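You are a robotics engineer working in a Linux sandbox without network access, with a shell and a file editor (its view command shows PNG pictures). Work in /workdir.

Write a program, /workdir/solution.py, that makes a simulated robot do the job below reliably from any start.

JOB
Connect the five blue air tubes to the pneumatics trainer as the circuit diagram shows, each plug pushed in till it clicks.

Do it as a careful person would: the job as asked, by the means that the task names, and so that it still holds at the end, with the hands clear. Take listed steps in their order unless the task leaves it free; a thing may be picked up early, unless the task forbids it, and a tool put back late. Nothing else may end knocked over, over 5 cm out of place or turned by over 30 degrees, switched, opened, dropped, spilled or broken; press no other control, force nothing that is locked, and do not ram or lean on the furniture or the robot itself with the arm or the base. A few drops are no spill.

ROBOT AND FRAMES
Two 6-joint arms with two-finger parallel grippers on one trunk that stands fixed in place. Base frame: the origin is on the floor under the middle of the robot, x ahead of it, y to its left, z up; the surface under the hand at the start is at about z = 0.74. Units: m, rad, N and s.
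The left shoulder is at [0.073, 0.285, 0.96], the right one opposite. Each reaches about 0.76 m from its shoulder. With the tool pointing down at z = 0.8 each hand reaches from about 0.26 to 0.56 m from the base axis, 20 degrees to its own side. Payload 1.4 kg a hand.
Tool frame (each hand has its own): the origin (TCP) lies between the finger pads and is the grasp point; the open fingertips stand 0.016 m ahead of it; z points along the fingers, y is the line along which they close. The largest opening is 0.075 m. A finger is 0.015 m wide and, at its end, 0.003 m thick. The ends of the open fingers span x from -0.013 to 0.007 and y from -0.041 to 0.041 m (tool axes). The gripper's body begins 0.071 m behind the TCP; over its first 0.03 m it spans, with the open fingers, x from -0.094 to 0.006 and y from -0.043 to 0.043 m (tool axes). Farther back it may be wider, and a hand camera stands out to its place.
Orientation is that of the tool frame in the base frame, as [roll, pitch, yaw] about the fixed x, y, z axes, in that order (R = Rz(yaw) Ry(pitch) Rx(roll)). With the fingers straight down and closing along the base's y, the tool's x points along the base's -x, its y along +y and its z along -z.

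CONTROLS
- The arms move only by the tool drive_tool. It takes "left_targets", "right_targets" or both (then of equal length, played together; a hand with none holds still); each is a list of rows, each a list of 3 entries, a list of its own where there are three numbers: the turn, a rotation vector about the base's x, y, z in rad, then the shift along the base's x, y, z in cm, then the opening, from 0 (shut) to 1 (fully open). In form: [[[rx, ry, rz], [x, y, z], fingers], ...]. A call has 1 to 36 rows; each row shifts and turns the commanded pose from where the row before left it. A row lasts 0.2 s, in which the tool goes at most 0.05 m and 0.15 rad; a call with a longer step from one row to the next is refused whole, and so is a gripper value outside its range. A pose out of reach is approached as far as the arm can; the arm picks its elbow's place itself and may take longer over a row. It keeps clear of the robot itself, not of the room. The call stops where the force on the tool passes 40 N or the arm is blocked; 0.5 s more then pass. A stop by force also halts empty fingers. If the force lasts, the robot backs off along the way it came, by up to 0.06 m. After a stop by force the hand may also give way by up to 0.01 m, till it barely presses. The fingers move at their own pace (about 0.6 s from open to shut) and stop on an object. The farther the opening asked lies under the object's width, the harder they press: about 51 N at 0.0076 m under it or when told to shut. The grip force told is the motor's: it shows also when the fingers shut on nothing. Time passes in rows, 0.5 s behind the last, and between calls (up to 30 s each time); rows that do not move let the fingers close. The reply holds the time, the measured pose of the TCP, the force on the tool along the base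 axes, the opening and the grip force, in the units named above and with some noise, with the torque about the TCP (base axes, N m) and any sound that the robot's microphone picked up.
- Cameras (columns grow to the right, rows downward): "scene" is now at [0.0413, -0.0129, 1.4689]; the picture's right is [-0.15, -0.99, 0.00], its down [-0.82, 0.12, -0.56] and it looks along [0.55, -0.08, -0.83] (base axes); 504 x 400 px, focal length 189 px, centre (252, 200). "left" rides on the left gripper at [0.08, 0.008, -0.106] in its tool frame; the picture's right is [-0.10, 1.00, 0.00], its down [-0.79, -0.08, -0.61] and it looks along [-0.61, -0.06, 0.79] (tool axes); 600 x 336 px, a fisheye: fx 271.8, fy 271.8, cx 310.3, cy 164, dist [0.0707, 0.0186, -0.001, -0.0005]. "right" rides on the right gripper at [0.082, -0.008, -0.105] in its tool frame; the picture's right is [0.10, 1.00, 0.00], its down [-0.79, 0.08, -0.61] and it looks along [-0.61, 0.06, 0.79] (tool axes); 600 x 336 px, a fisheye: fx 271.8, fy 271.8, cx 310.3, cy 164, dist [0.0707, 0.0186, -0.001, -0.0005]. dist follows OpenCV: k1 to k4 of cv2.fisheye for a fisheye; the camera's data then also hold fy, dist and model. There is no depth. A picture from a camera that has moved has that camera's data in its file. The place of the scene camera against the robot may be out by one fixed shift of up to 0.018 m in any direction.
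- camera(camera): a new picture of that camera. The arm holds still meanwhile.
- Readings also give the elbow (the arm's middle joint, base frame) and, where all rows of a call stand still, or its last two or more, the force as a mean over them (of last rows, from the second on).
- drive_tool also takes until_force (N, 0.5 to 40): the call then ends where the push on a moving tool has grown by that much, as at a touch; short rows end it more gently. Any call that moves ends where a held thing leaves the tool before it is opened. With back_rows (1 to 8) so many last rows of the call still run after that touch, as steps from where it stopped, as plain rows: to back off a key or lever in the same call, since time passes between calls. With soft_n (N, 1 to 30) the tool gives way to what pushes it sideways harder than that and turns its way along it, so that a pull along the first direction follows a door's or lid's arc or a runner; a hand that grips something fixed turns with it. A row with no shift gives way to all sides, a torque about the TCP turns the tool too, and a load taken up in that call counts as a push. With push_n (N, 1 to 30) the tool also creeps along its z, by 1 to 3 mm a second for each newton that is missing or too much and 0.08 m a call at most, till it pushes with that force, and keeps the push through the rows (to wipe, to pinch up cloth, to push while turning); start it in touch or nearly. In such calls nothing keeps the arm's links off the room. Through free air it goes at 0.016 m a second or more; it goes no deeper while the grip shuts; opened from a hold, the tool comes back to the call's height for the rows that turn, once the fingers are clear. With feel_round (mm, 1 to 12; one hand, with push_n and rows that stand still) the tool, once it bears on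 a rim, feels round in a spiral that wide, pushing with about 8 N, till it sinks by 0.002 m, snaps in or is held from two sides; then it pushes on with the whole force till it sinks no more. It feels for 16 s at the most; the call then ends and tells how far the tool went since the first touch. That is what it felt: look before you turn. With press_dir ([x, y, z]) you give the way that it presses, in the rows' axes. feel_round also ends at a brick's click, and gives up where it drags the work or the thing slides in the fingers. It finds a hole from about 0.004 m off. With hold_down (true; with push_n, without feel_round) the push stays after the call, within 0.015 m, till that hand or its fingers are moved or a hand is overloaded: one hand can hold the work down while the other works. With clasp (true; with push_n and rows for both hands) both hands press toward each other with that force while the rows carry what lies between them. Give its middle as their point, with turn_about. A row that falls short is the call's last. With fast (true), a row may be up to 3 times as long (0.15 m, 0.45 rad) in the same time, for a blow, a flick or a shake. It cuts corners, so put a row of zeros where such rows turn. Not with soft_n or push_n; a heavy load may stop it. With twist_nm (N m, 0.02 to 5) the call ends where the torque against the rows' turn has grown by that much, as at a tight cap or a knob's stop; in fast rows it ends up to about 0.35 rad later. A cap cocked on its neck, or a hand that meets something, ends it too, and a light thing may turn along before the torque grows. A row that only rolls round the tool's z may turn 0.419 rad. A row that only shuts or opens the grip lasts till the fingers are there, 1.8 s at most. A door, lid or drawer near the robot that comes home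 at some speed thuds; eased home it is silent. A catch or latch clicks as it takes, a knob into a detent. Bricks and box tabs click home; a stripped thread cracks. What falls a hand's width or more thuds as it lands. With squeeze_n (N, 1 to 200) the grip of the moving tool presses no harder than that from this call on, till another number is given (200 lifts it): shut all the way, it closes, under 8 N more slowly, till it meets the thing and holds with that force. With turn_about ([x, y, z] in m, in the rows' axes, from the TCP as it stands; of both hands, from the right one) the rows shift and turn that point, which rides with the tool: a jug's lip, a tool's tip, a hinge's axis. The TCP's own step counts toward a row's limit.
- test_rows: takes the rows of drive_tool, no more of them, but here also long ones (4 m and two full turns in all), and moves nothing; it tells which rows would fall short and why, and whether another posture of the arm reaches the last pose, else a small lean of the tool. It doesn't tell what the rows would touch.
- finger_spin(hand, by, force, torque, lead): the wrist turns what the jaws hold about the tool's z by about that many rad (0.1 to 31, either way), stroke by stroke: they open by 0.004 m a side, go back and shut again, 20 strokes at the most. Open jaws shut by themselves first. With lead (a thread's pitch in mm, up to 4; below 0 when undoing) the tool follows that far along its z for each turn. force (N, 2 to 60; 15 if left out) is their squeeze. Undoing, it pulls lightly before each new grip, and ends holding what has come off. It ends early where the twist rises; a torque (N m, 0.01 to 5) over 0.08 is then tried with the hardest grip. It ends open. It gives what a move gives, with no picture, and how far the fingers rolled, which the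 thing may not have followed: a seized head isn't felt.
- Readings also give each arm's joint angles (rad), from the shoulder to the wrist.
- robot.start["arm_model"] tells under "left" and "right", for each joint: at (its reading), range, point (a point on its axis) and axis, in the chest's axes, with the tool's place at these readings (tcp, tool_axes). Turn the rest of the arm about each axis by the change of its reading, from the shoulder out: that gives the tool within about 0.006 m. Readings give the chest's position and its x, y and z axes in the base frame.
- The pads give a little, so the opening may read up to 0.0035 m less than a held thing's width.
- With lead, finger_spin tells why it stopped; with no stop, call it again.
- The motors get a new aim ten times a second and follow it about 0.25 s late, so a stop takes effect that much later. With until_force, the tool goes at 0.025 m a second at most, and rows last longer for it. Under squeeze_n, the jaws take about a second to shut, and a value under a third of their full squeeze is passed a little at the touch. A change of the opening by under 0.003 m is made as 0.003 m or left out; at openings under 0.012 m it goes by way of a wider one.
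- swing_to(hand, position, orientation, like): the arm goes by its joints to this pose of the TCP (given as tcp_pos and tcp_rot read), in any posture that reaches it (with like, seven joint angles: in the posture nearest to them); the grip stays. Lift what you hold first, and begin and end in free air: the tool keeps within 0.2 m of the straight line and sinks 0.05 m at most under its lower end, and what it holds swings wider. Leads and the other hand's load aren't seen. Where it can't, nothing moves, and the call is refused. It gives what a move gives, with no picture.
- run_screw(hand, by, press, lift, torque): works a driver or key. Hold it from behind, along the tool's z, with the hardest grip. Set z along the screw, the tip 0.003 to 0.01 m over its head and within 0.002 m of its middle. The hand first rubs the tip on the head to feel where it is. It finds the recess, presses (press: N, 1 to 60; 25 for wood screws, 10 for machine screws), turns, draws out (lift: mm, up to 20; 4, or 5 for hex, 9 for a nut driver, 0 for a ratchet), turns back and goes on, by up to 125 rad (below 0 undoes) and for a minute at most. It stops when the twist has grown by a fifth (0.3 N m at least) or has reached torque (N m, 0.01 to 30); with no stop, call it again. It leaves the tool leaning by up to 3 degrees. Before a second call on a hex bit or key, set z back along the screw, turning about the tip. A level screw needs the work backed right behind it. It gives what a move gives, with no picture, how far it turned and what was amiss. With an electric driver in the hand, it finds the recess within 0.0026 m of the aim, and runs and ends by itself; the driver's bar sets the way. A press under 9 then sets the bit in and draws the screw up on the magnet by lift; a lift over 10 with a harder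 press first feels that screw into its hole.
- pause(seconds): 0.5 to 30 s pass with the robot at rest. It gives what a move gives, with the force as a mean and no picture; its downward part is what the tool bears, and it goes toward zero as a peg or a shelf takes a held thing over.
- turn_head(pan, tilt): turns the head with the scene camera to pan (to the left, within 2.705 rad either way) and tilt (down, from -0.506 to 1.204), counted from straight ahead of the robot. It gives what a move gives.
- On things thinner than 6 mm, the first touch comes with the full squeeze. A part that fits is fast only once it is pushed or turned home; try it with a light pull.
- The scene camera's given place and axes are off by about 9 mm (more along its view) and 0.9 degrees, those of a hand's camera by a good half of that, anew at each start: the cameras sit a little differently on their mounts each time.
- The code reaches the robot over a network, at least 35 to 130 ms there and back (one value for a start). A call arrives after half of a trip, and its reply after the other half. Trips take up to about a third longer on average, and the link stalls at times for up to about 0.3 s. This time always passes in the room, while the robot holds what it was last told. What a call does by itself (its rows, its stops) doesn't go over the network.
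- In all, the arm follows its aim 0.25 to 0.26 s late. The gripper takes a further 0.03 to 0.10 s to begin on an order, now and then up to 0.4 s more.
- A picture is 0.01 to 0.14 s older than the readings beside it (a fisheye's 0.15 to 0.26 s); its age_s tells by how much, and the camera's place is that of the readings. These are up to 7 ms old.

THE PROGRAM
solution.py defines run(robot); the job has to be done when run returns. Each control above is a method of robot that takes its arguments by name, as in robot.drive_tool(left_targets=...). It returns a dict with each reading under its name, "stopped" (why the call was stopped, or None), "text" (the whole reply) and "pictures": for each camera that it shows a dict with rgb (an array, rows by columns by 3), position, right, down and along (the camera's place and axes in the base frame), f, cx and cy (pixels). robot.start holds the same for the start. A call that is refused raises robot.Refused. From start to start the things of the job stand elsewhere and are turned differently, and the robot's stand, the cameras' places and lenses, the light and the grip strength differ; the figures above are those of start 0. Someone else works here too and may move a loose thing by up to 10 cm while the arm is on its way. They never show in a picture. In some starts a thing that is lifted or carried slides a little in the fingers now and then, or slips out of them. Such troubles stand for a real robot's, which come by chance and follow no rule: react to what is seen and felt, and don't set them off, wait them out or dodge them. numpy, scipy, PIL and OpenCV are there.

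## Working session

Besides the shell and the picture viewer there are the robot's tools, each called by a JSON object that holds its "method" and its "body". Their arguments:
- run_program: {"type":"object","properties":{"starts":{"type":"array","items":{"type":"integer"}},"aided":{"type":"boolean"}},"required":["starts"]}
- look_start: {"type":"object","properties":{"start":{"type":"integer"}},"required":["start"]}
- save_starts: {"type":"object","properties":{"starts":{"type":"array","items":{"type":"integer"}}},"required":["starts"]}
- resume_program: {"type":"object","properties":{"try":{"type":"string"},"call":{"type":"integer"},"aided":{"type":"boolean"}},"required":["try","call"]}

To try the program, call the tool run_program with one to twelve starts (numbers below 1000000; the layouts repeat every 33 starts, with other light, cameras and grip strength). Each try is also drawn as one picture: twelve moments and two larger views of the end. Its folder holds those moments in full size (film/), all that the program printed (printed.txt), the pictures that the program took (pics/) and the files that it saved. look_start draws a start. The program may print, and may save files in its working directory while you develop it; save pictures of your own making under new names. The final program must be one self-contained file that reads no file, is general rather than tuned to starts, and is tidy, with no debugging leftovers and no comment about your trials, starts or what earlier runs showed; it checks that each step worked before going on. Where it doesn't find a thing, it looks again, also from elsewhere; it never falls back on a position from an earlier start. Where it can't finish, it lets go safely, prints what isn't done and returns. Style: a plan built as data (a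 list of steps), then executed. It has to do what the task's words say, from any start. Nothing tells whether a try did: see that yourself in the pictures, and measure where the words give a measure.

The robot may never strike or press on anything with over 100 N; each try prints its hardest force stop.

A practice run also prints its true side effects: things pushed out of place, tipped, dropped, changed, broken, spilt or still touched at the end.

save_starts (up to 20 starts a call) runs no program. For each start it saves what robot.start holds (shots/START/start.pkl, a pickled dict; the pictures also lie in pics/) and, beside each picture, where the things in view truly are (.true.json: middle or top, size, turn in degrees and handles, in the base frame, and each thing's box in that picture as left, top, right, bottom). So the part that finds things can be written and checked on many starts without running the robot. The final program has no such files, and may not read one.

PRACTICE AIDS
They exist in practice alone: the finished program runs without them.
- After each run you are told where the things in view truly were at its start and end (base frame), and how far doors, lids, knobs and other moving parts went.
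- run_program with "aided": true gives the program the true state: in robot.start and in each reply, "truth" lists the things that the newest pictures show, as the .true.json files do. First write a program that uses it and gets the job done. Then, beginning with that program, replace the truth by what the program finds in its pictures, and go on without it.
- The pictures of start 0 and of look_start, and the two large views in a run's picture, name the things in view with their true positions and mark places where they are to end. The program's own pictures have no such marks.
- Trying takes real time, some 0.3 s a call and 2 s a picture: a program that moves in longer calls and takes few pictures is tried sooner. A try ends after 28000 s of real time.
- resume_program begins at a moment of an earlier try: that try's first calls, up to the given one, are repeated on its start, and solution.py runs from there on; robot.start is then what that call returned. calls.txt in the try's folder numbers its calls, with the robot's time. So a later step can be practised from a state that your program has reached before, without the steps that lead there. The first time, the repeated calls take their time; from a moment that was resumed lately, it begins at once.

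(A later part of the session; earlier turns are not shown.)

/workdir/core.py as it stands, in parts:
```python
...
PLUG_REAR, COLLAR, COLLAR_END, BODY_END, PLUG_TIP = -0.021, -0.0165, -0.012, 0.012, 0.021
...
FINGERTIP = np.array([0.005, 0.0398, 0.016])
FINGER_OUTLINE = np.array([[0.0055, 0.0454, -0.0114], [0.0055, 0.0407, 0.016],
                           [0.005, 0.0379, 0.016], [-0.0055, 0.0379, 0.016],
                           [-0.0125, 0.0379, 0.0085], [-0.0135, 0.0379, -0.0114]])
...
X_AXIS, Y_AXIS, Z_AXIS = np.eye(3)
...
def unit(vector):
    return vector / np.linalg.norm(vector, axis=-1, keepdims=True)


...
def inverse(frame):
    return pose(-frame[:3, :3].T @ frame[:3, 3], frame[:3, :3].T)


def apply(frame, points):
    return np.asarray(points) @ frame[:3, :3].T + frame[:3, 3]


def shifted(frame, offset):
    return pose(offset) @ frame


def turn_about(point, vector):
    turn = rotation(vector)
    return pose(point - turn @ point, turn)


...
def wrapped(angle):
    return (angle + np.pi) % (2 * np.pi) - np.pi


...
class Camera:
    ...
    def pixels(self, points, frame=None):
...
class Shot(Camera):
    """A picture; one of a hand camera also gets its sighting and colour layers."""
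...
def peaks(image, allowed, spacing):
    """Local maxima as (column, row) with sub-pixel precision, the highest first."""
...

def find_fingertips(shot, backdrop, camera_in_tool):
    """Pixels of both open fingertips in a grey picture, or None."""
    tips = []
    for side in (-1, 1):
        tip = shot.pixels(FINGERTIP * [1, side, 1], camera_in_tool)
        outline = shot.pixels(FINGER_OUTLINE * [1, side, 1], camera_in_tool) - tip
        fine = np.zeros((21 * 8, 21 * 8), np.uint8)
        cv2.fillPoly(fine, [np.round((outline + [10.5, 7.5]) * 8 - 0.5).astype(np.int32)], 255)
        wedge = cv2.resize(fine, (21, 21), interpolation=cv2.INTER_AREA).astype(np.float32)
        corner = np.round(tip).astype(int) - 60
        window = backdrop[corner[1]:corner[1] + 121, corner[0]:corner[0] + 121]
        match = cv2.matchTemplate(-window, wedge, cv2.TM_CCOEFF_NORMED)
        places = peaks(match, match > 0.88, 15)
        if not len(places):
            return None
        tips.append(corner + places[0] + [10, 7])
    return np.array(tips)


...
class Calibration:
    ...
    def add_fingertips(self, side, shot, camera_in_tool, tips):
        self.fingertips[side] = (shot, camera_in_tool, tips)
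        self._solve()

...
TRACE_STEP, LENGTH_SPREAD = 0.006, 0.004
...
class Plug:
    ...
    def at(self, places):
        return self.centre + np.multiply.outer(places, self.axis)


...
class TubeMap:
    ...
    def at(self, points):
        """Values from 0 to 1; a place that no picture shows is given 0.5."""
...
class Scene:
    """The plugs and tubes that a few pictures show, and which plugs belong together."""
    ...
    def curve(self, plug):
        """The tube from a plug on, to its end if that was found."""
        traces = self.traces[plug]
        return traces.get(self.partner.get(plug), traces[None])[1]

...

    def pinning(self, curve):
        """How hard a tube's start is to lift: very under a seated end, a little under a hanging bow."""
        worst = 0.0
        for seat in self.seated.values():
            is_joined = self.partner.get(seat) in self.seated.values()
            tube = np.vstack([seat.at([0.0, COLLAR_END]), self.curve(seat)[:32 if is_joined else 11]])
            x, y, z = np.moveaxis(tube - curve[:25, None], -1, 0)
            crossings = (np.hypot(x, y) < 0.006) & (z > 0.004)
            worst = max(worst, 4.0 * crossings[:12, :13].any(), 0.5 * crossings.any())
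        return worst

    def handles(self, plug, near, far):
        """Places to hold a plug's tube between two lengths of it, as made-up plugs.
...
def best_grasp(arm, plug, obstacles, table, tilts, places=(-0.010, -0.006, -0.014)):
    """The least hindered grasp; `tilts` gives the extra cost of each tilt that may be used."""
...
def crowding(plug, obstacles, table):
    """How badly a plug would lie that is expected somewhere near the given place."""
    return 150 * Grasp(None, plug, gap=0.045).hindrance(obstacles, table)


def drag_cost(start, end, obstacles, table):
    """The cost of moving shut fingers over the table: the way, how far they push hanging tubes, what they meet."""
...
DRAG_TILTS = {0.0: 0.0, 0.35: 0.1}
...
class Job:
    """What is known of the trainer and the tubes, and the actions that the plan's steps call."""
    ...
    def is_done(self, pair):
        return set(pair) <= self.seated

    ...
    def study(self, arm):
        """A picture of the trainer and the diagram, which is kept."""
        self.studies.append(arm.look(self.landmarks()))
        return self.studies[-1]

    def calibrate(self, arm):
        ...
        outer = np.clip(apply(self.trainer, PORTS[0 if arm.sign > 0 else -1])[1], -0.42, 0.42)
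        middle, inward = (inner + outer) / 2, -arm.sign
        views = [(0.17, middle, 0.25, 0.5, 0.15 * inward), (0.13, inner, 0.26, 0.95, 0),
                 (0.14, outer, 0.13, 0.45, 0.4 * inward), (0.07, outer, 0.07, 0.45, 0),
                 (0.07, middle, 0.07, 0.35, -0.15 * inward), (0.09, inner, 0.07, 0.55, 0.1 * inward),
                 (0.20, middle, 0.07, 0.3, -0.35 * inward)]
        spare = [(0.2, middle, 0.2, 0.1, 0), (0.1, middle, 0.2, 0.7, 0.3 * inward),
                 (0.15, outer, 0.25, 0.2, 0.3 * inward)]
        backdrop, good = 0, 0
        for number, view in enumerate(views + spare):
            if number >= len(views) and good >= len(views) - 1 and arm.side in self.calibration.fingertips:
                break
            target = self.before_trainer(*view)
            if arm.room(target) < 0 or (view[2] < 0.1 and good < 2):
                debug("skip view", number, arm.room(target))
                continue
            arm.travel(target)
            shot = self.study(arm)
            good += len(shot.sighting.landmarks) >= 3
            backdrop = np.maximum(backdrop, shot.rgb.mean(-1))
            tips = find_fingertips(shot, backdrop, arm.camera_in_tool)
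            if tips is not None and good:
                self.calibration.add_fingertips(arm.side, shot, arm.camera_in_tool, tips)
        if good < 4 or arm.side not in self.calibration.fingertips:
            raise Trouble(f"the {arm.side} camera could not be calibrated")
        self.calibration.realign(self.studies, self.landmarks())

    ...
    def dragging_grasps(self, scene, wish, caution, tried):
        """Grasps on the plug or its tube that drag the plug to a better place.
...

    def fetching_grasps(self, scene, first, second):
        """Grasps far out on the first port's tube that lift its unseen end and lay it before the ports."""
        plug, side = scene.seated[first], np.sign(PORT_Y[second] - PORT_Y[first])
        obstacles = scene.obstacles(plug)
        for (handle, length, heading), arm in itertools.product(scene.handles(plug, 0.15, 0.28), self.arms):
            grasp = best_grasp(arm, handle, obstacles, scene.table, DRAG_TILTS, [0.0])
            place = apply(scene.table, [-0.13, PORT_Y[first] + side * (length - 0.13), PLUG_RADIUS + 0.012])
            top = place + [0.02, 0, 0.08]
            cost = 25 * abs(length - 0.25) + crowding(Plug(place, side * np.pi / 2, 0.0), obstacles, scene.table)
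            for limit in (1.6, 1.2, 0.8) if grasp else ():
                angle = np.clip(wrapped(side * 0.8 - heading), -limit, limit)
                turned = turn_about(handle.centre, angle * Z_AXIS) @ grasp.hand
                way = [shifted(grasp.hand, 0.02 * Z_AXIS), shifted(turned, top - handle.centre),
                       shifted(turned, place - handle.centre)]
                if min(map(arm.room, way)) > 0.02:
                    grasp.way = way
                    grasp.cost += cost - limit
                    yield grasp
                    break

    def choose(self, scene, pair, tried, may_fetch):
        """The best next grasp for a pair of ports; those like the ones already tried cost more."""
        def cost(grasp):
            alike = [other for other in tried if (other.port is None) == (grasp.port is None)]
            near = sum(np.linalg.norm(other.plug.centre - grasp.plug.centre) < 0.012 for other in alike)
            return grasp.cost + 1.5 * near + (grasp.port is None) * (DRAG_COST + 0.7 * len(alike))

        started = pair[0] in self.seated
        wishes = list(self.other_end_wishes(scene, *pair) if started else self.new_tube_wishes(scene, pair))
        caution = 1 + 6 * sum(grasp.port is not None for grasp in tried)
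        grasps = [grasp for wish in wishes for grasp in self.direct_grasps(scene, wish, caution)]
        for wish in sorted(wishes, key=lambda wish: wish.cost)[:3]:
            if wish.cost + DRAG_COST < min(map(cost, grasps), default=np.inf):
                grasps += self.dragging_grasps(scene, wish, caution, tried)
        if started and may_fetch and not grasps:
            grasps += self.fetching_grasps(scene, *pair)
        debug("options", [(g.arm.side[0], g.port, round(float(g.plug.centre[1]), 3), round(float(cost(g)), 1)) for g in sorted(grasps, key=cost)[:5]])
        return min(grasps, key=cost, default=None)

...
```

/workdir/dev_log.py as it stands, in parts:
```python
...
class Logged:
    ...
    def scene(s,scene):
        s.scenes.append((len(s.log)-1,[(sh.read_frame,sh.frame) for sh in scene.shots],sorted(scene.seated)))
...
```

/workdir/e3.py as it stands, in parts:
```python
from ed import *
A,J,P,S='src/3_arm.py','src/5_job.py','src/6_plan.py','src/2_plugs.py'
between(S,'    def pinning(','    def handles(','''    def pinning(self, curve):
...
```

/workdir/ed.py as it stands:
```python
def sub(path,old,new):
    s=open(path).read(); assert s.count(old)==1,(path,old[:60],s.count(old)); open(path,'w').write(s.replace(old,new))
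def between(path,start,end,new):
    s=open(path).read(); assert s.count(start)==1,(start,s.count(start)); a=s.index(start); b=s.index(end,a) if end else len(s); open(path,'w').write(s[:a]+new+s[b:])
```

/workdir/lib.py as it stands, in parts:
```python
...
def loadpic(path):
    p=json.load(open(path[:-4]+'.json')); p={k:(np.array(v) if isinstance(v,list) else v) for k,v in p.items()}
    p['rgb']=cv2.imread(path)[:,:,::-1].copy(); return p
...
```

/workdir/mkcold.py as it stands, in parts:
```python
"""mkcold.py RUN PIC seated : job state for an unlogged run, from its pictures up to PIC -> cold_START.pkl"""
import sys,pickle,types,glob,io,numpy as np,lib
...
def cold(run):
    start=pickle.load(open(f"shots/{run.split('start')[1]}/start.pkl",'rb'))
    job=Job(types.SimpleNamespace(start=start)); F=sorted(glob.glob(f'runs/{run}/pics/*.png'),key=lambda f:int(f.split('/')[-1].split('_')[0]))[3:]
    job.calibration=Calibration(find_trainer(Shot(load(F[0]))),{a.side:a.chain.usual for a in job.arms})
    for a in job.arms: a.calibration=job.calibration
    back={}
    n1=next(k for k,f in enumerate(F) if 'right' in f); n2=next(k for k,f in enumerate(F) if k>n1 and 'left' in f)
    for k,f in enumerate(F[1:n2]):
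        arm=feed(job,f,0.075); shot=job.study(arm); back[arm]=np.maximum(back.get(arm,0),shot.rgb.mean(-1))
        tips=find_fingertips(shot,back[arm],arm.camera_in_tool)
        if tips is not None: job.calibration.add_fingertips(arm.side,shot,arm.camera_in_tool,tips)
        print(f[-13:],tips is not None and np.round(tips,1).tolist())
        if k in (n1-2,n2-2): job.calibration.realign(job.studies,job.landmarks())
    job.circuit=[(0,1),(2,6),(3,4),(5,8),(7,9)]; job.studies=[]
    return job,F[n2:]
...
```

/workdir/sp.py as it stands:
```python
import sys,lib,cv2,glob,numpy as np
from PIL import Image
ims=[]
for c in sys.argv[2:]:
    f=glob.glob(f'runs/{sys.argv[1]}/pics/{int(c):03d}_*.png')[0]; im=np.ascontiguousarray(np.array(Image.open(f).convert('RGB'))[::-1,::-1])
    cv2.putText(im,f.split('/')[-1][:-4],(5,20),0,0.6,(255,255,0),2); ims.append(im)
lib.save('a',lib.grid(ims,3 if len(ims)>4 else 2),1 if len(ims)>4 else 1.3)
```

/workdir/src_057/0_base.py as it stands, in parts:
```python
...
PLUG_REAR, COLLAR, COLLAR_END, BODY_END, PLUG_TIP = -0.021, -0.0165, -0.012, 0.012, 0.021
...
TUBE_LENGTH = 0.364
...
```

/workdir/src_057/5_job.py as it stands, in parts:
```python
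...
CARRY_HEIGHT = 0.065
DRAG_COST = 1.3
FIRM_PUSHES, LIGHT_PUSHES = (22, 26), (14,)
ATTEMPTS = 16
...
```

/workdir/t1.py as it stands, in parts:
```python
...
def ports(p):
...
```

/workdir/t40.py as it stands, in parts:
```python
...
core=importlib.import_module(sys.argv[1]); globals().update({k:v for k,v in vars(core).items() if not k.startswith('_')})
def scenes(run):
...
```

```bash
cd /workdir; export OMP_NUM_THREADS=1 OPENBLAS_NUM_THREADS=1; cat ed.py; cp core.py core_057.py; PYTHONPATH=. python3 - <<'E'
from ed import *
sub('src/2_plugs.py','''    def pinning(self, curve):
        """How hard a tube's start is to lift: very under a seated end, a little under a hanging bow."""
        worst = 0.0
        for seat in self.seated.values():
            is_joined = self.partner.get(seat) in self.seated.values()
            tube = np.vstack([seat.at([0.0, COLLAR_END]), self.curve(seat)[:32 if is_joined else 11]])
            x, y, z = np.moveaxis(tube - curve[:25, None], -1, 0)
            crossings = (np.hypot(x, y) < 0.006) & (z > 0.004)
            worst = max(worst, 4.0 * crossings[:12, :13].any(), 0.5 * crossings.any())
        return worst
''','''    def crossings(self, curve, above=0.004):
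        """Where seated tubes pass over a curve's start: steps along the curve, and steps from their ports."""
        found = [np.zeros((0, 2), int)]
        for seat in self.seated.values():
            is_joined = self.partner.get(seat) in self.seated.values()
            tube = np.vstack([seat.at([0.0, COLLAR_END]), self.curve(seat)[:32 if is_joined else 11]])
            x, y, z = np.moveaxis(tube - curve[:25, None], -1, 0)
            found.append(np.argwhere((np.hypot(x, y) < 0.006) & (z > above)))
        return np.vstack(found)

    def pinning(self, curve):
        """How hard a tube's start is to lift: very under a seated end, a little under a hanging bow."""
        crossings = self.crossings(curve)
        return 4.0 if (crossings < [12, 13]).all(1).any() else 0.5 * (len(crossings) > 0)
''')
sub('src/5_job.py','''    def fetching_grasps(self, scene, first, second):''','''    def freeing_grasps(self, scene, wish):
        """Grasps behind the tubes that pass over a plug's own: they draw its end out, lift it and lay it on top."""
        plug, obstacles = wish.plug, scene.obstacles(wish.plug)
        crossings = scene.crossings(scene.curve(plug), above=-0.001)
        if not len(crossings):
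            return
        buried = crossings[:, 0].max() * TRACE_STEP
        costs = {place: crowding(place, obstacles, scene.table) + 10 * np.linalg.norm(place.centre - plug.centre)
                 for place in [plug, *wish.places]}
        place = min(costs, key=costs.get)
        move = shifted(turn_about(plug.centre, wrapped(place.yaw - plug.yaw) * Z_AXIS),
                       (place.centre - plug.centre) * [1, 1, 0])
        for (handle, length, _), arm in itertools.product(scene.handles(plug, buried + 0.018, buried + 0.1), self.arms):
            grasp = best_grasp(arm, handle, obstacles, scene.table, DRAG_TILTS, [0.0])
            if grasp is None:
                continue
            laid = apply(move, np.linspace(plug.at(PLUG_TIP), handle.centre, 20))
            beneath = np.linalg.norm(obstacles[:, None, :2] - laid[:, :2], axis=-1).min(1) < 0.012
            rise = max(obstacles[beneath, 2].max(initial=0) + 0.01 - handle.centre[2], 0.004)
            start, goal = shifted(grasp.hand, 0.004 * Z_AXIS), shifted(move @ grasp.hand, rise * Z_AXIS)
            drawn = shifted(start, (buried + 0.05) * unit((handle.centre - plug.centre) * [1, 1, 0]))
            way = [start, drawn, shifted(drawn, (rise + 0.05) * Z_AXIS), shifted(goal, 0.05 * Z_AXIS), goal]
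            if min(map(arm.room, way)) > 0.02:
                grasp.way = way
                grasp.cost += (wish.cost + 0.5 * costs[place] + 8 * length
                               + 0.3 * drag_cost(start, drawn, obstacles, scene.table))
                yield grasp

    def fetching_grasps(self, scene, first, second):''')
sub('src/5_job.py','''                grasps += self.dragging_grasps(scene, wish, caution, tried)
''','''                grasps += self.dragging_grasps(scene, wish, caution, tried)
                grasps += self.freeing_grasps(scene, wish) if caution > 1 else []
''')
E
grep -n "def shifted" -A4 src/0_base.py; grep -n "def turn_about" -A4 src/0_base.py; ./cold.sh 1417 "0,1,3,4,2" 1 "ATTEMPTS=6"
```

```text
def sub(path,old,new):
    s=open(path).read(); assert s.count(old)==1,(path,old[:60],s.count(old)); open(path,'w').write(s.replace(old,new))
def between(path,start,end,new):
    s=open(path).read(); assert s.count(start)==1,(start,s.count(start)); a=s.index(start); b=s.index(end,a) if end else len(s); open(path,'w').write(s[:a]+new+s[b:])
95:def shifted(frame, offset):
96-    return pose(offset) @ frame
97-
98-
99-def turn_about(point, vector):
99:def turn_about(point, vector):
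100-    turn = rotation(vector)
101-    return pose(point - turn @ point, turn)
102-
103-
```

{"method": "resume_program", "body": {"try": "057_start1417", "call": 242, "aided": true}}

```text
start 1417: the program ran to its end; ended at 527 s after 147 calls; force stops 0; side effects: none; picture: runs/060_start1417/film.png
truly, at the start (base frame, m): blue air tube middle [0.318, 0.143, 0.746]; tube plug middle [0.42, 0.207, 0.746], turned -79.0 degrees; tube plug middle [0.428, 0.103, 0.747], turned -88.0 degrees; blue air tube middle [0.411, 0.112, 0.744]; tube plug middle [0.498, 0.183, 0.746], turned -73.0 degrees; tube plug middle [0.525, 0.112, 0.746], turned -69.0 degrees; blue air tube middle [0.392, 0.027, 0.744]; tube plug middle [0.51, 0.06, 0.746], turned -111.0 degrees; tube plug middle [0.48, -0.019, 0.746], turned -111.0 degrees; blue air tube middle [0.41, -0.135, 0.744]; tube plug middle [0.522, -0.161, 0.746], turned -125.0 degrees; tube plug middle [0.47, -0.235, 0.746], turned -128.0 degrees; blue air tube middle [0.369, -0.243, 0.745]; tube plug middle [0.471, -0.187, 0.747], turned -83.0 degrees; tube plug middle [0.477, -0.271, 0.746], turned -81.0 degrees
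truly, at the end (base frame, m): blue air tube middle [0.425, 0.215, 0.764]; tube plug middle [0.529, 0.255, 0.785], turned -90.0 degrees; tube plug middle [0.529, 0.175, 0.784], turned -89.0 degrees; blue air tube middle [0.437, 0.013, 0.771]; tube plug middle [0.528, 0.129, 0.784], turned -87.0 degrees; tube plug middle [0.529, -0.102, 0.785], turned -92.0 degrees; blue air tube middle [0.432, 0.015, 0.765]; tube plug middle [0.529, 0.084, 0.785], turned -88.0 degrees; tube plug middle [0.528, 0.011, 0.785], turned -87.0 degrees; blue air tube middle [0.41, -0.135, 0.744]; tube plug middle [0.522, -0.161, 0.746], turned -125.0 degrees; tube plug middle [0.47, -0.235, 0.746], turned -128.0 degrees; blue air tube middle [0.369, -0.243, 0.745]; tube plug middle [0.471, -0.187, 0.747], turned -83.0 degrees; tube plug middle [0.477, -0.271, 0.746], turned -81.0 degrees
While connecting valve 2 to green IN: the tube is caught
calls 148 {0, 1, 2, 3, 4, 6}
```

```bash
cd /workdir; export OMP_NUM_THREADS=1; awk '$1>=59' runs/060_start1417/notes.txt | cut -c1-200 ; cat showpics.py; grep camera runs/060_start1417/calls.txt | tail -22 | tr '\n' ' '; ls runs/060_start1417/pics/*.png | tail -22 | tr '\n' ' '
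```

```text
71 certainty 39.9771
71 partner ok [ -99.6 -146.4  -38.1] -49.6216
71 options [('r', None, 0.044, 2.9), ('l', None, 0.044, 3.0), ('r', None, 0.044, 3.0), ('r', None, 0.058, 3.1), ('l', None, 0.058, 3.1)]
71 GRASP [2, 6] right None [-0.164 -0.211  0.005] 2.2755 0.0 0.0 0.03 0.94 (5, array([-0.02,  0.02,  0.03,  0.  ,  0.  , -0.19]))
80   approach [-0.267  0.91   0.455]
81 at grasp [ 0.9  0.6  1.8  5.9 -6.6 -4. ]
82 closed on tube 0.0054
83   lag [0.2 1.3 1.3]
84   lag [-0.339  0.183 -0.508]
85   lag [-2.6  0.1 -1.3]
86   lag [-2.3  1.8 -0.7]
87   lag [-2.4  4.1  5.6]
88   lag [-1.8  3.5  7.3]
89   lag [-2.4  3.6  7.1]
90   lag [1.3 1.5 6.1]
91   lag [-1.4  1.2  4.2]
92   lag [-0.2  0.1  5. ]
93   lag [-1.  -0.9 -2.2]
94   lag [-0.8  0.2 -1.5]
107 certainty 39.4673
107 partner ok [-124.5 -137.4  -31.1] -57.7666
107 options [('r', 6, -0.008, 0.2)]
107 GRASP [2, 6] right 6 [-0.137 -0.263  0.013] -1.0082 0.45 -0.01 0.03 0.2 None
114 refit [-0.5  0.5  2.3] 0.6995 [0.716 0.821 0.746] [-2.   0.2  0.9  0.  -3.4 -1. ]
116   approach [-2.  -1.4  0.6]
117 at grasp [ 0.6  0.6  0.7  9.5  0.3 -2. ]
118 closed 0.0105 [-0.1 -0.3 -0.3  5.  -0.2 -2.6]
119   lag [1.9 2.2 7.1]
120   lag [0.8 0.8 5.6]
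121   lag [0.1 1.1 6.6]
122   lag [-1.6  0.2  4.6]
123   lag [-2.5 -0.6  3. ]
124   lag [-3.4 -0.8  1.9]
125   lag [-3.8 -2.4  1. ]
127 held 0.0105 [-1.7  0.8  1.4  1.8 -8.  -5. ] [-1.7  0.8  1.   1.8 -7.5 -5. ] [0.998 0.915 0.976]
128   lag [-0.5 -1.3  0.6]
129   lag [-0.5 -2.  -0.3]
130   lag [-2.1 -3.1 -0.5]
132 held 0.0105 [-1.6  1.1 -0.6 -0.4  0.6  2. ] [-1.5  1.1 -1.1 -0.4 -0.8  2. ] [0.711 0.955 0.994]
134   approach [-0.7  0.8  1.7]
136   approach [-0.21  -0.922 -0.414]
138   approach [ 0.99  -0.422 -0.514]
139 probe [ 0.009  0.016 -0.046] [3.7 0.1 0.2] 0.8991
140 pulse 22 [7.5 0.  0.3] True
import sys,lib,cv2,pickle,numpy as np
log,_=pickle.load(open(f'runs/{sys.argv[1]}/log.pkl','rb')); ims=[]
for c in sys.argv[2:]:
    i=int(c)
    while log[i][0]!='camera': i-=1
    h=log[i][1]['camera']; im=np.array(log[i][2]['pictures'][h]['rgb']); im=im[::-1,::-1] if h!='scene' else cv2.resize(im[60:330,10:494],(600,336))
    im=np.ascontiguousarray(im); cv2.putText(im,f'{i} {h}',(5,20),0,0.6,(255,255,0),2); ims.append(im)
lib.save('a',lib.grid(ims,3 if len(ims)>4 else 2),1 if len(ims)>4 else 1.3)
280 366.0 s camera 282 368.2 s camera 285 378.6 s camera 287 381.0 s camera 289 384.1 s camera 307 410.3 s camera 309 412.4 s camera 311 414.8 s camera 313 417.0 s camera 316 428.7 s camera 318 431.1 s camera 320 436.1 s camera 343 465.8 s camera 345 467.9 s camera 347 470.3 s camera 349 472.4 s camera 352 482.9 s camera 354 485.2 s camera 356 488.6 s camera 369 501.2 s camera 374 506.0 s camera 389 526.6 s camera runs/060_start1417/pics/320_left.png runs/060_start1417/pics/322_left.png runs/060_start1417/pics/325_right.png runs/060_start1417/pics/328_right.png runs/060_start1417/pics/330_right.png runs/060_start1417/pics/349_left.png runs/060_start1417/pics/351_left.png runs/060_start1417/pics/353_left.png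 runs/060_start1417/pics/355_left.png runs/060_start1417/pics/359_right.png runs/060_start1417/pics/361_right.png runs/060_start1417/pics/363_right.png runs/060_start1417/pics/387_left.png runs/060_start1417/pics/389_left.png runs/060_start1417/pics/391_left.png runs/060_start1417/pics/394_left.png runs/060_start1417/pics/397_right.png runs/060_start1417/pics/399_right.png runs/060_start1417/pics/401_right.png runs/060_start1417/pics/415_right.png runs/060_start1417/pics/420_right.png runs/060_start1417/pics/436_scene.png 
```

```bash
cd /workdir; export OMP_NUM_THREADS=1; python3 sp.py 060_start1417 349 363 387 401 415 420
```

```text
(no output)
```

View /workdir/v/a.png

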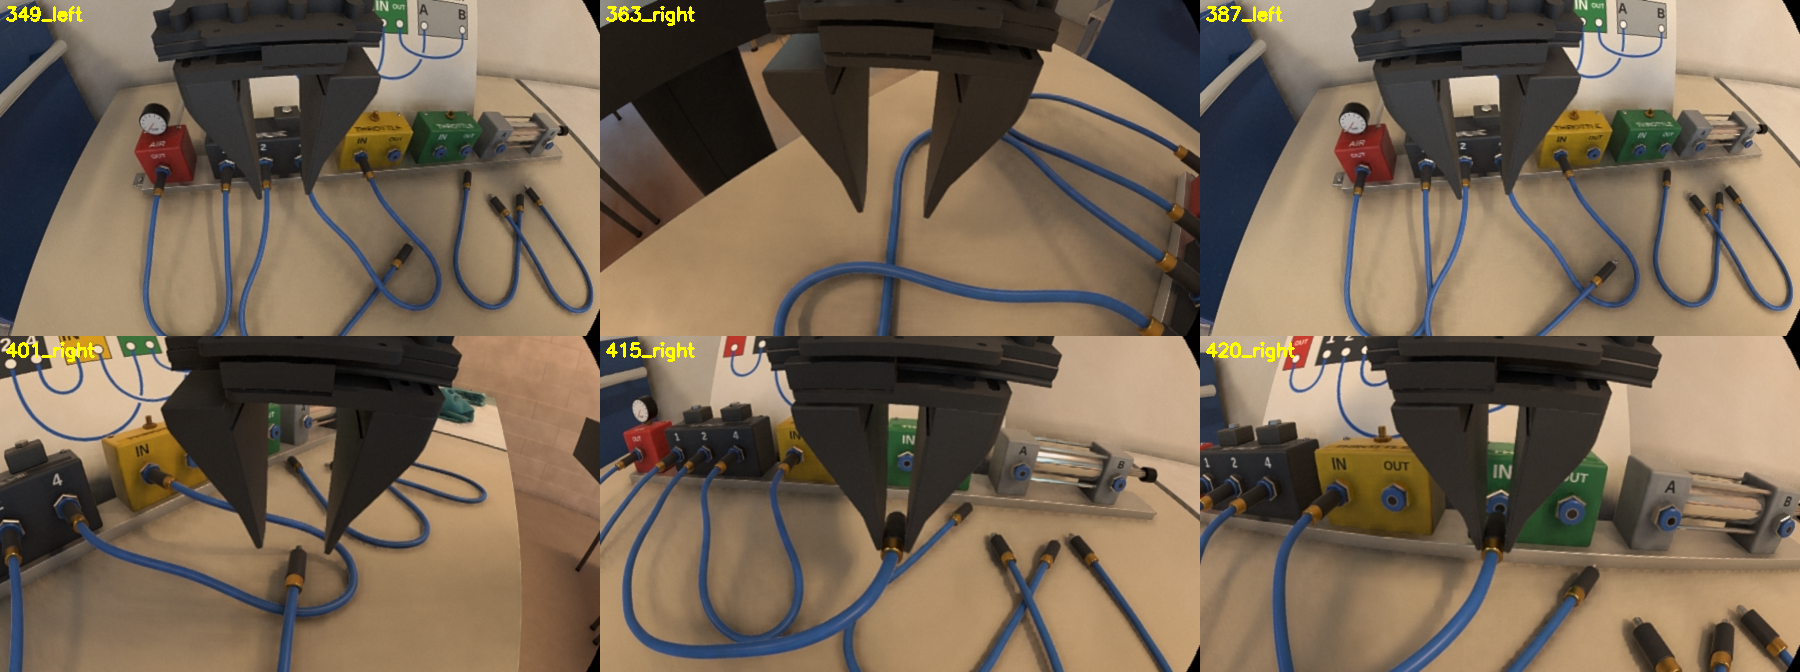

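```bash
cd /workdir; export OMP_NUM_THREADS=1 OPENBLAS_NUM_THREADS=1; for r in runs/05[1-5]_*; do echo $r $(tail -1 $r/solution.py) $(head -1 $r/calls.txt) $(grep -c . $r/calls.txt) $(tail -1 $r/printed.txt); done
cat > t68.py <<'E'
import sys,glob,types,pickle,numpy as np,lib,cv2,json
m=types.ModuleType('sol'); sys.modules['sol']=m
exec(compile(open('core.py').read(),'sol','exec'),m.__dict__); globals().update({k:v for k,v in vars(m).items() if not k.startswith('_')})
def load(f):
    p=lib.loadpic(f)
    if 'dist' in p: p['dist']=np.array(p['dist'])
    return p
start=pickle.load(open('shots/1417/start.pkl','rb')); job=Job(types.SimpleNamespace(start=start))
for run in sorted(glob.glob('runs/0[345]*_start1*')):
    F=sorted(glob.glob(f'{run}/pics/*.png'),key=lambda f:int(f.split('/')[-1].split('_')[0]))[3:]
    if len(F)<60 or 'scene' not in F[0]: continue
    out=[]
    for arm in job.arms:
        G=[f for f in F[1:17] if arm.side in f][:7]
        sh=[Shot(load(f)) for f in G]; back=np.max([s.rgb.mean(-1) for s in sh],0); shot=sh[0]
        for side in (-1,1):
            tip = shot.pixels(FINGERTIP * [1, side, 1], arm.camera_in_tool)
            outline = shot.pixels(FINGER_OUTLINE * [1, side, 1], arm.camera_in_tool) - tip
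            fine = np.zeros((21 * 8, 21 * 8), np.uint8)
            cv2.fillPoly(fine, [np.round((outline + [10.5, 7.5]) * 8 - 0.5).astype(np.int32)], 255)
            wedge = cv2.resize(fine, (21, 21), interpolation=cv2.INTER_AREA).astype(np.float32)
            corner = np.round(tip).astype(int) - 60
            window = back[corner[1]:corner[1] + 121, corner[0]:corner[0] + 121]
            match = cv2.matchTemplate(-window, wedge, cv2.TM_CCOEFF_NORMED)
            p=peaks(match,match>0,15); v=[match[int(round(q[1])),int(round(q[0]))] for q in p[:2]]
            out.append('%.2f/%.2f(%3d,%3d)'%(v[0],v[1],*(p[0]+[10,7]-60)))
    print(run[5:],*out)
E
python3 t68.py > /tmp/t68.txt; wc -l /tmp/t68.txt; awk '{m=1; for(i=2;i<=NF;i++) if ($i ~ /^0\./) {v=substr($i,1,4)+0; if(v<m)m=v}; print m, $0}' /tmp/t68.txt | sort -n | head -14; grep -o '/0\.[0-9]*' /tmp/t68.txt | sort | tail -3
```

```text
runs/052_start1195 COLD=(1195,[1],1); ATTEMPTS=4 1 1.4 s drive_tool 163 calls 91 {0, 1}
runs/053_start1213 COLD=(1213,[0,1,3,4,6],1); ATTEMPTS=8 1 2.8 s drive_tool 310 calls 76 {0, 1, 2, 3, 4, 6}
runs/054_start1204 COLD=(1204,[0,1,3,4,6],1); ATTEMPTS=8 1 2.8 s drive_tool 328 calls 98 {0, 1, 2, 3, 4, 6}
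runs/055_start1195 COLD=(1195,[1],1); ATTEMPTS=4 1 1.4 s drive_tool 115 calls 43 {0, 1}
96 /tmp/t68.txt
0.84 057_start1417 0.94/0.66( 12,  5) 0.94/0.68(  0,  5) 0.96/0.68( -8,-16) 0.84/0.59(  1,-14)
0.88 032_start120 0.97/0.59(  0, -2) 0.96/0.60(-11, -1) 0.92/0.74( -2,-15) 0.88/0.59(  2,-13)
0.88 036_start1006 0.98/0.60(  3,  5) 0.94/0.64(  1,  5) 0.95/0.63(  3,-13) 0.88/0.63( 10,-12)
0.88 039_start1104 0.96/0.62( -6, -5) 0.93/0.65(-10, -4) 0.95/0.69(  2, -7) 0.88/0.60( -8, -7)
0.88 057_start1411 0.98/0.65(  1,  0) 0.95/0.60( -7,  1) 0.94/0.64( -3,-10) 0.88/0.61( -1,-10)
0.89 031_start114 0.96/0.66( -5,  0) 0.94/0.63(-10,  1) 0.94/0.67(  7, -5) 0.89/0.61(  4, -4)
0.89 048_start1176 0.97/0.65(  6,  2) 0.94/0.64(  0,  3) 0.94/0.67( -6,-13) 0.89/0.61( -4,-12)
0.9 036_start1026 0.95/0.66(  7, -6) 0.90/0.75( -1, -6) 0.95/0.73(  3, -8) 0.92/0.60(  3, -5)
0.9 048_start1164 0.94/0.59(  1, -4) 0.96/0.63( -6, -3) 0.94/0.67( -7,-16) 0.90/0.64( -8,-15)
0.9 050_start1195 0.99/0.65(  1, -9) 0.90/0.59(  3,-10) 0.97/0.57( -1, -4) 0.96/0.77(  9, -2)
0.9 050_start1219 0.96/0.71(  1,  5) 0.93/0.57(  7,  6) 0.95/0.67(  2,-14) 0.90/0.57( 15,-11)
0.91 036_start1017 0.97/0.62(  0,  0) 0.97/0.67(  0,  1) 0.95/0.58( -1,-13) 0.91/0.60( 13,-11)
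0.91 048_start1155 0.95/0.58(  4,-10) 0.95/0.55(  8, -9) 0.95/0.75(  0, -8) 0.91/0.66( -7, -6)
0.91 056_start1336 0.98/0.64( -4, 11) 0.91/0.61(-10, 11) 0.96/0.65( 15, -4) 0.96/0.60(  3, -5)
/0.81
/0.82
/0.83
```

```bash
cd /workdir; export OMP_NUM_THREADS=1 OPENBLAS_NUM_THREADS=1; grep -n "def peaks" -A16 src/0_base.py; awk '{for(i=2;i<=NF;i++) if ($i ~ /^0\./) {a=substr($i,1,4)+0; b=substr($i,6,4)+0; if (a-b<0.17) print $1,a,b}}' /tmp/t68.txt; PYTHONPATH=. python3 - <<'E'
from ed import *
sub('src/1_calib.py','''def find_fingertips(shot, backdrop, camera_in_tool):
    """Pixels of both open fingertips in a grey picture, or None."""
    tips = []
''','''def find_fingertips(shots, camera_in_tool):
    """Pixels of both open fingertips, or None.

    They are sought against the brightest backdrop of all pictures; the more there are, the less else can look alike.
    """
    shot, backdrop, tips = shots[-1], np.max([shot.rgb.mean(-1) for shot in shots], 0), []
''')
sub('src/1_calib.py','match > 0.88, 15','match > 0.92 - 0.02 * len(shots), 15')
sub('src/5_job.py','backdrop, good = 0, 0','shots, good = [], 0')
sub('src/5_job.py','''            shot = self.study(arm)
            good += len(shot.sighting.landmarks) >= 3
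            backdrop = np.maximum(backdrop, shot.rgb.mean(-1))
            tips = find_fingertips(shot, backdrop, arm.camera_in_tool)
            if tips is not None and good:
                self.calibration.add_fingertips(arm.side, shot, arm.camera_in_tool, tips)''','''            shots.append(self.study(arm))
            good += len(shots[-1].sighting.landmarks) >= 3
            tips = find_fingertips(shots, arm.camera_in_tool)
            if tips is not None and good:
                self.calibration.add_fingertips(arm.side, shots[-1], arm.camera_in_tool, tips)''')
sub('mkcold.py','''back[arm]=np.maximum(back.get(arm,0),shot.rgb.mean(-1))''','back[arm]=back.get(arm,[])+[shot]')
sub('mkcold.py','find_fingertips(shot,back[arm],','find_fingertips(back[arm],')
E
./build.sh dev_log.py dev_run.py
cat > t69.py <<'E'
import sys,glob,types,pickle,numpy as np,lib,cv2,json
m=types.ModuleType('sol'); sys.modules['sol']=m
exec(compile(open('core.py').read(),'sol','exec'),m.__dict__); globals().update({k:v for k,v in vars(m).items() if not k.startswith('_')})
def load(f):
    p=lib.loadpic(f)
    if 'dist' in p: p['dist']=np.array(p['dist'])
    return p
start=pickle.load(open('shots/1417/start.pkl','rb')); job=Job(types.SimpleNamespace(start=start)); firsts=[]
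for run in sorted(glob.glob('runs/0[345]*_start1*')):
    F=sorted(glob.glob(f'{run}/pics/*.png'),key=lambda f:int(f.split('/')[-1].split('_')[0]))[3:]
    if len(F)<60 or 'scene' not in F[0]: continue
    for arm in job.arms:
        G=[f for f in F[1:17] if arm.side in f][:7]
        sh=[Shot(load(f)) for f in G]
        T=[find_fingertips(sh[:k+1],arm.camera_in_tool) for k in range(len(sh))]
        firsts.append(next(k for k,t in enumerate(T) if t is not None))
        d=[None if t is None else round(float(abs(t-T[-1]).max()),1) for t in T]
        if max(x or 0 for x in d)>1.0: print(run,arm.side,d)
print(np.bincount(firsts))
E
python3 t69.py; for r in 053_start1213 054_start1204; do echo $r; tail -3 runs/$r/calls.txt; done
```

```text
274:def peaks(image, allowed, spacing):
275-    """Local maxima as (column, row) with sub-pixel precision, the highest first."""
276-    top = (image >= cv2.dilate(image, np.ones((spacing, spacing), np.uint8))) & allowed
277-    rows, columns = np.add(np.nonzero(top[1:-1, 1:-1]), 1)
278-    middle = image[rows, columns]
279-
280-    def vertex(before, after):
281-        return 0.5 * (before - after) / np.minimum(before - 2 * middle + after, -1e-9)
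282-
283-    places = np.column_stack([columns + vertex(image[rows, columns - 1], image[rows, columns + 1]),
284-                              rows + vertex(image[rows - 1, columns], image[rows + 1, columns])])
285-    return places[np.argsort(-middle)]
286-
287-
036_start1015 0.96 0.81
036_start1026 0.9 0.75
048_start1158 0.97 0.82
048_start1173 0.95 0.83
050_start1204 0.98 0.81
056_start1330 0.98 0.81
057_start1408 0.97 0.8
[ 58 122   9   2   0   1]
053_start1213
308 394.1 s drive_tool
309 395.5 s drive_tool
310 395.6 s camera
054_start1204
326 406.1 s drive_tool
327 407.4 s drive_tool
328 407.5 s camera
```

```bash
cd /workdir; cat t66.py; cat dev_log.py dev_run.py; ls runs/*/log.pkl | tail -40 | tr '\n' ' '; df -h . | tail -1
```

```text
"""compare choices of core_old and core on logged scenes"""
import sys,re,pickle,types,time,copy,numpy as np,core,core_old
runs=sys.argv[1:]; sys.argv[1:]=['core']
import t40
core.debug=core_old.debug=lambda *a:None
core.debug_partner=core_old.debug_partner=lambda *a:None
def show(g,sc):
    if g is None: return 'none'
    return f"{g.arm.side[0]} {g.port} {core.apply(core.inverse(sc.table),g.plug.centre)[:2].round(3)} t{g.tilt} p{g.place} c{g.cost:.1f}"+('' if g.way is None else f" by {core.difference(g.hand,g.way[-1])[[0,1,5]].round(2)}")
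for run in runs:
    G={}
    for l in open(f'runs/{run}/notes.txt'):
        m=re.match(r'(\d+) GRASP \[(\d), (\d)\] (\w+) (\w+)',l)
        if m: G[int(m[1])]=(int(m[2]),int(m[3]))
    n=0; T1=T2=0
    for call,job,shots,T in t40.scenes(run):
        if call not in G: continue
        sc=core.Scene(shots,job.calibration,job.seated,[p for p in job.circuit if job.is_done(p)]); n+=1
        t0=time.time(); new=job.choose(sc,list(G[call]),[],False); t1=time.time()
        oj=copy.copy(job); oj.__class__=core_old.Job
        old=oj.choose(sc,list(G[call]),[],False); T1+=t1-t0; T2+=time.time()-t1
        a,b=show(old,sc),show(new,sc)
        if re.sub(r'c[\d.]+| by.*','',a)!=re.sub(r'c[\d.]+| by.*','',b) or (new and new.way and np.linalg.norm((new.way[-1]-old.way[-1])[:3,3])>0.01): print(run[4:],call,G[call],a,'=>',b,flush=True)
    print(run,n,round(T1/n,1),round(T2/n,1),flush=True)

import pickle, traceback
class Logged:
    """robot proxy that records every call"""
    def __init__(s, robot):
        global ROBOT
        ROBOT=s; s._r=robot; s.start=robot.start; s.Refused=robot.Refused; s.log=[('start',{},robot.start)]; s.truth=robot.start.get('truth'); s.notes=[]; s.scenes=[]; s.extra={}
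    def __getattr__(s, name):
        def call(**kw):
            r=getattr(s._r,name)(**kw); s.log.append((name,kw,r))
            if name=='camera': s.truth=r.get('truth')
            if 'heard' in r['text'] and 'snap' not in r['text']: s.note('HEARD '+r['text'].split('heard')[1][:60])
            return r
        return call
    def note(s,text): s.notes.append(f'{len(s.log)-1} {text}')
    def scene(s,scene):
        s.scenes.append((len(s.log)-1,[(sh.read_frame,sh.frame) for sh in scene.shots],sorted(scene.seated)))
    def dump(s,extra=None):
        open('notes.txt','w').write('\n'.join(s.notes)+'\n'); pickle.dump((s.log,dict(s.extra,scenes=s.scenes,extra=extra)),open('log.pkl','wb'))

_run=run
def run(robot):
    robot=Logged(robot)
    try: _run(robot); robot.camera(camera='scene')
    except Exception: debug(traceback.format_exc()); print(traceback.format_exc()[-200:])
    finally: print('calls',len(robot.log)); robot.dump(JOB.calibration.values)
runs/032_start120/log.pkl runs/032_start122/log.pkl runs/032_start126/log.pkl runs/032_start127/log.pkl runs/032_start130/log.pkl runs/032_start131/log.pkl runs/034_start111/log.pkl runs/037_start1017/log.pkl runs/038_start1017/log.pkl runs/038_start1040/log.pkl runs/041_start115/log.pkl runs/042_start1108/log.pkl runs/042_start1132/log.pkl runs/043_start115/log.pkl runs/044_start1132/log.pkl runs/045_start1132/log.pkl runs/046_start1132/log.pkl runs/047_start1132/log.pkl runs/049_start1116/log.pkl runs/049_start1132/log.pkl runs/049_start1161/log.pkl runs/049_start1179/log.pkl runs/049_start1182/log.pkl runs/049_start126/log.pkl runs/052_start1195/log.pkl runs/053_start1213/log.pkl runs/054_start1204/log.pkl runs/055_start1195/log.pkl runs/056_start1322/log.pkl runs/056_start1327/log.pkl runs/056_start1330/log.pkl runs/056_start1336/log.pkl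 runs/056_start1338/log.pkl runs/056_start1339/log.pkl runs/056_start1344/log.pkl runs/056_start1345/log.pkl runs/056_start1347/log.pkl runs/056_start1348/log.pkl runs/059_start1417/log.pkl runs/060_start1417/log.pkl /dev/vda        252G   16G   66G  20% /
```

```bash
cd /workdir; export OMP_NUM_THREADS=1 OPENBLAS_NUM_THREADS=1; cat > t70.py <<'E'
"""crossings of directly grasped plugs and the largest lag in the carry"""
import sys,re,pickle,numpy as np,core
runs=sys.argv[1:]; sys.argv[1:]=['core']
import t40
core.debug=lambda *a:None; core.debug_partner=lambda *a:None
for run in runs:
    G={}; cur=None
    for l in open(f'runs/{run}/notes.txt'):
        m=re.match(r'(\d+) GRASP \[(\d), (\d)\] (\w+) (\w+) \[(.*?)\]',l)
        if m: cur=G[int(m[1])]=dict(pair=(int(m[2]),int(m[3])),port=m[5],at=np.array(m[6].split(),float),lag=0,tr='')
        m=re.match(r'\d+\s+lag \[(.*)\]',l)
        if m and cur: cur['lag']=max(cur['lag'],np.linalg.norm(np.array(m[1].split(),float)[:2]))
        if 'TROUBLE' in l and cur: cur['tr']=l.split('TROUBLE')[1].strip()
    n=0; lags=[]
    for call,job,shots,T in t40.scenes(run):
        if call not in G or G[call]['port']=='None': continue
        g=G[call]; sc=core.Scene(shots,job.calibration,job.seated,[p for p in job.circuit if job.is_done(p)])
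        plug=min(sc.loose,key=lambda p:np.linalg.norm(core.apply(core.inverse(sc.table),p.centre)-g['at']))
        c=sc.crossings(sc.curve(plug)); c2=sc.crossings(sc.curve(plug),-0.001)
        if len(c2) or g['tr'] or g['lag']>10: print(run[4:],call,g['pair'],g['port'],'cross',c.max(0) if len(c) else None,c2.max(0) if len(c2) else None,'lag %.0f'%g['lag'],g['tr'],flush=True)
        else: lags.append(round(g['lag']))
    print(run,'free',lags,flush=True)
E
(python3 t70.py 056_start1322 056_start1327 056_start1330 056_start1336 056_start1338 > /tmp/o1 2>&1 &  python3 t70.py 056_start1339 056_start1344 056_start1345 056_start1347 056_start1348 > /tmp/o2 2>&1; wait); cat /tmp/o1 /tmp/o2
```

```text
start1322 233 (2, 6) 6 cross [11 33] [11 33] lag 5 
056_start1322 free [4, 5, 3, 5, 4, 4, 4, 4, 5]
start1327 194 (2, 6) 2 cross [11 24] [11 24] lag 4 
start1327 233 (2, 6) 6 cross [15 33] [15 33] lag 3 
056_start1327 free [5, 3, 3, 7, 4, 4, 6, 5]
056_start1330 free [5, 4, 5, 4, 3, 4, 3, 3, 5, 9]
start1336 276 (6, 2) 2 cross [ 6 25] [ 6 25] lag 5 
056_start1336 free [3, 4, 4, 5, 4, 4, 3, 4, 5]
056_start1338 free [4, 4, 5, 3, 3, 3, 4, 3, 5, 4]
start1339 415 (8, 5) 5 cross [ 6 15] [ 6 15] lag 8 the plug does not go into yellow OUT
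start1339 677 (8, 5) 5 cross None None lag 11 
056_start1339 free [4, 4, 3, 3, 5, 5, 8, 4, 3]
start1344 274 (5, 8) 5 cross [10 24] [10 24] lag 8 
056_start1344 free [4, 3, 5, 5, 4, 6, 4, 2, 3]
056_start1345 free [4, 4, 5, 4, 6, 7, 4, 4, 5, 4]
start1347 205 (2, 6) 6 cross [ 6 29] [ 6 29] lag 24 the tube is caught
start1347 341 (5, 8) 5 cross [16 33] [23 33] lag 21 the tube is caught
start1347 468 (7, 9) 9 cross [ 1 33] [ 4 33] lag 0 
056_start1347 free [4, 5, 5, 4, 7, 4, 0, 4, 5, 7, 3]
start1348 228 (6, 2) 2 cross [ 5 16] [ 5 16] lag 6 
056_start1348 free [4, 4, 3, 5, 4, 3, 2, 4, 3]
```

```bash
cd /workdir; export OMP_NUM_THREADS=1 OPENBLAS_NUM_THREADS=1; grep -n "TUBE_LENGTH\b.*=\|PLUG_TIP.*=\|SEATED.*=" src/0_base.py; PYTHONPATH=. python3 - <<'E'
from ed import *
sub('src/2_plugs.py','def crossings(self, curve, above=0.004):','def crossings(self, curve):')
sub('src/2_plugs.py','(z > above)','(z > 0.003)')
between('src/5_job.py','    def freeing_grasps(','    def fetching_grasps(','''    def freeing_grasps(self, scene, wish):
        """Grasps behind the tubes that pass over a plug's own: they draw its end out, lift it and lay it on top."""
        plug, obstacles = wish.plug, scene.obstacles(wish.plug)
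        crossings = scene.crossings(scene.curve(plug))
        if not len(crossings):
            return
        buried = crossings[:, 0].max() * TRACE_STEP
        anchors = [seat.at(PLUG_REAR) for seat in scene.seated.values() if scene.partner.get(seat) is plug]
        costs = {place: crowding(place, obstacles, scene.table) + 10 * np.linalg.norm(place.centre - plug.centre)
                 for place in [plug, *wish.places]}
        place = min(costs, key=costs.get)
        move = shifted(turn_about(plug.centre, wrapped(place.yaw - plug.yaw) * Z_AXIS),
                       (place.centre - plug.centre) * [1, 1, 0])
        for (handle, length, _), arm in itertools.product(scene.handles(plug, buried + 0.018, buried + 0.1), self.arms):
            draw = (buried + 0.05) * unit((handle.centre - plug.centre) * [1, 1, 0])
            taut = any(np.linalg.norm(handle.centre + draw - end) > 0.85 * (TUBE_LENGTH - length) for end in anchors)
            grasp = best_grasp(arm, handle, obstacles, scene.table, DRAG_TILTS, [0.0])
            if taut or grasp is None:
                continue
            laid = apply(move, np.linspace(plug.at(PLUG_TIP), handle.centre, 20))
            beneath = np.linalg.norm(obstacles[:, None, :2] - laid[:, :2], axis=-1).min(1) < 0.012
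            rise = max(obstacles[beneath, 2].max(initial=0) + 0.01 - handle.centre[2], 0.004)
            start, goal = shifted(grasp.hand, 0.004 * Z_AXIS), shifted(move @ grasp.hand, rise * Z_AXIS)
            drawn = shifted(start, draw)
            way = [start, drawn, shifted(drawn, (rise + 0.05) * Z_AXIS), shifted(goal, 0.05 * Z_AXIS), goal]
            if min(map(arm.room, way)) > 0.02:
                grasp.way = way
                grasp.cost += (wish.cost + wish.doubt + 0.5 * costs[place] + 8 * length - FREEING_WORTH
                               + 0.3 * drag_cost(start, drawn, obstacles, scene.table))
                yield grasp

''')
sub('src/5_job.py','DRAG_COST = 1.3\n','DRAG_COST, FREEING_WORTH = 1.3, 2.0\n')
sub('src/5_job.py','''                grasps += self.dragging_grasps(scene, wish, caution, tried)
                grasps += self.freeing_grasps(scene, wish) if caution > 1 else []
''','''                grasps += self.dragging_grasps(scene, wish, caution, tried)
            if started or caution > 1:
                grasps += self.freeing_grasps(scene, wish)
''')
E
./build.sh dev_log.py dev_run.py; cp core_057.py core_old.py; (python3 t66.py 056_start1322 056_start1327 056_start1330 056_start1336 056_start1338 > /tmp/o1 2>&1 &  python3 t66.py 056_start1339 056_start1344 056_start1345 056_start1347 056_start1348 > /tmp/o2 2>&1; wait); cat /tmp/o1 /tmp/o2
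```

```text
38:PLUG_REAR, COLLAR, COLLAR_END, BODY_END, PLUG_TIP = -0.021, -0.0165, -0.012, 0.012, 0.021
40:TUBE_LENGTH = 0.364
42:SEATED = -0.011
056_start1322 10 0.1 0.1
056_start1327 10 0.1 0.1
056_start1330 14 0.4 0.3
start1336 255 (6, 2) l None [-0.138 -0.27 ] t0.0 p-0.0 c2.1 by [-0.05  0.    0.47] => l None [-0.143 -0.273] t0.0 p0.0 c-1.1 by [-0.01 -0.06  0.02]
start1336 276 (6, 2) l 2 [-0.138 -0.193] t0.45 p-0.01 c0.5 => l None [-0.175 -0.258] t0.0 p0.0 c-1.5 by [-0.   -0.   -0.04]
056_start1336 12 0.3 0.2
056_start1338 11 0.2 0.1
start1339 234 (6, 2) l None [-0.13 -0.27] t0.0 p-0.0 c2.0 by [ 0.03 -0.03 -0.31] => l None [-0.141 -0.275] t0.0 p0.0 c-1.1 by [-0.02 -0.06  0.14]
start1339 415 (8, 5) r 5 [-0.055 -0.292] t0.45 p-0.01 c0.5 => r None [-0.13  -0.348] t0.35 p0.0 c-1.2 by [0. 0. 0.]
start1339 655 (8, 5) r None [-0.118 -0.356] t0.35 p-0.0 c1.8 by [-0.08 -0.04  0.73] => r None [-0.118 -0.356] t0.35 p0.0 c-1.0 by [0. 0. 0.]
056_start1339 17 0.4 0.3
start1344 323 (5, 8) l None [-0.122 -0.33 ] t0.0 p-0.0 c1.9 by [-0.04 -0.04 -1.06] => l None [-0.122 -0.33 ] t0.0 p0.0 c-0.5 by [-0.06  0.03 -1.36]
056_start1344 12 0.4 0.3
056_start1345 12 0.3 0.3
056_start1347 17 0.4 0.4
start1348 228 (6, 2) l 2 [-0.07  -0.223] t0.3 p-0.006 c2.5 => l None [-0.159 -0.279] t0.0 p0.0 c-1.0 by [-0.01 -0.06  0.04]
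056_start1348 10 0.2 0.1
```

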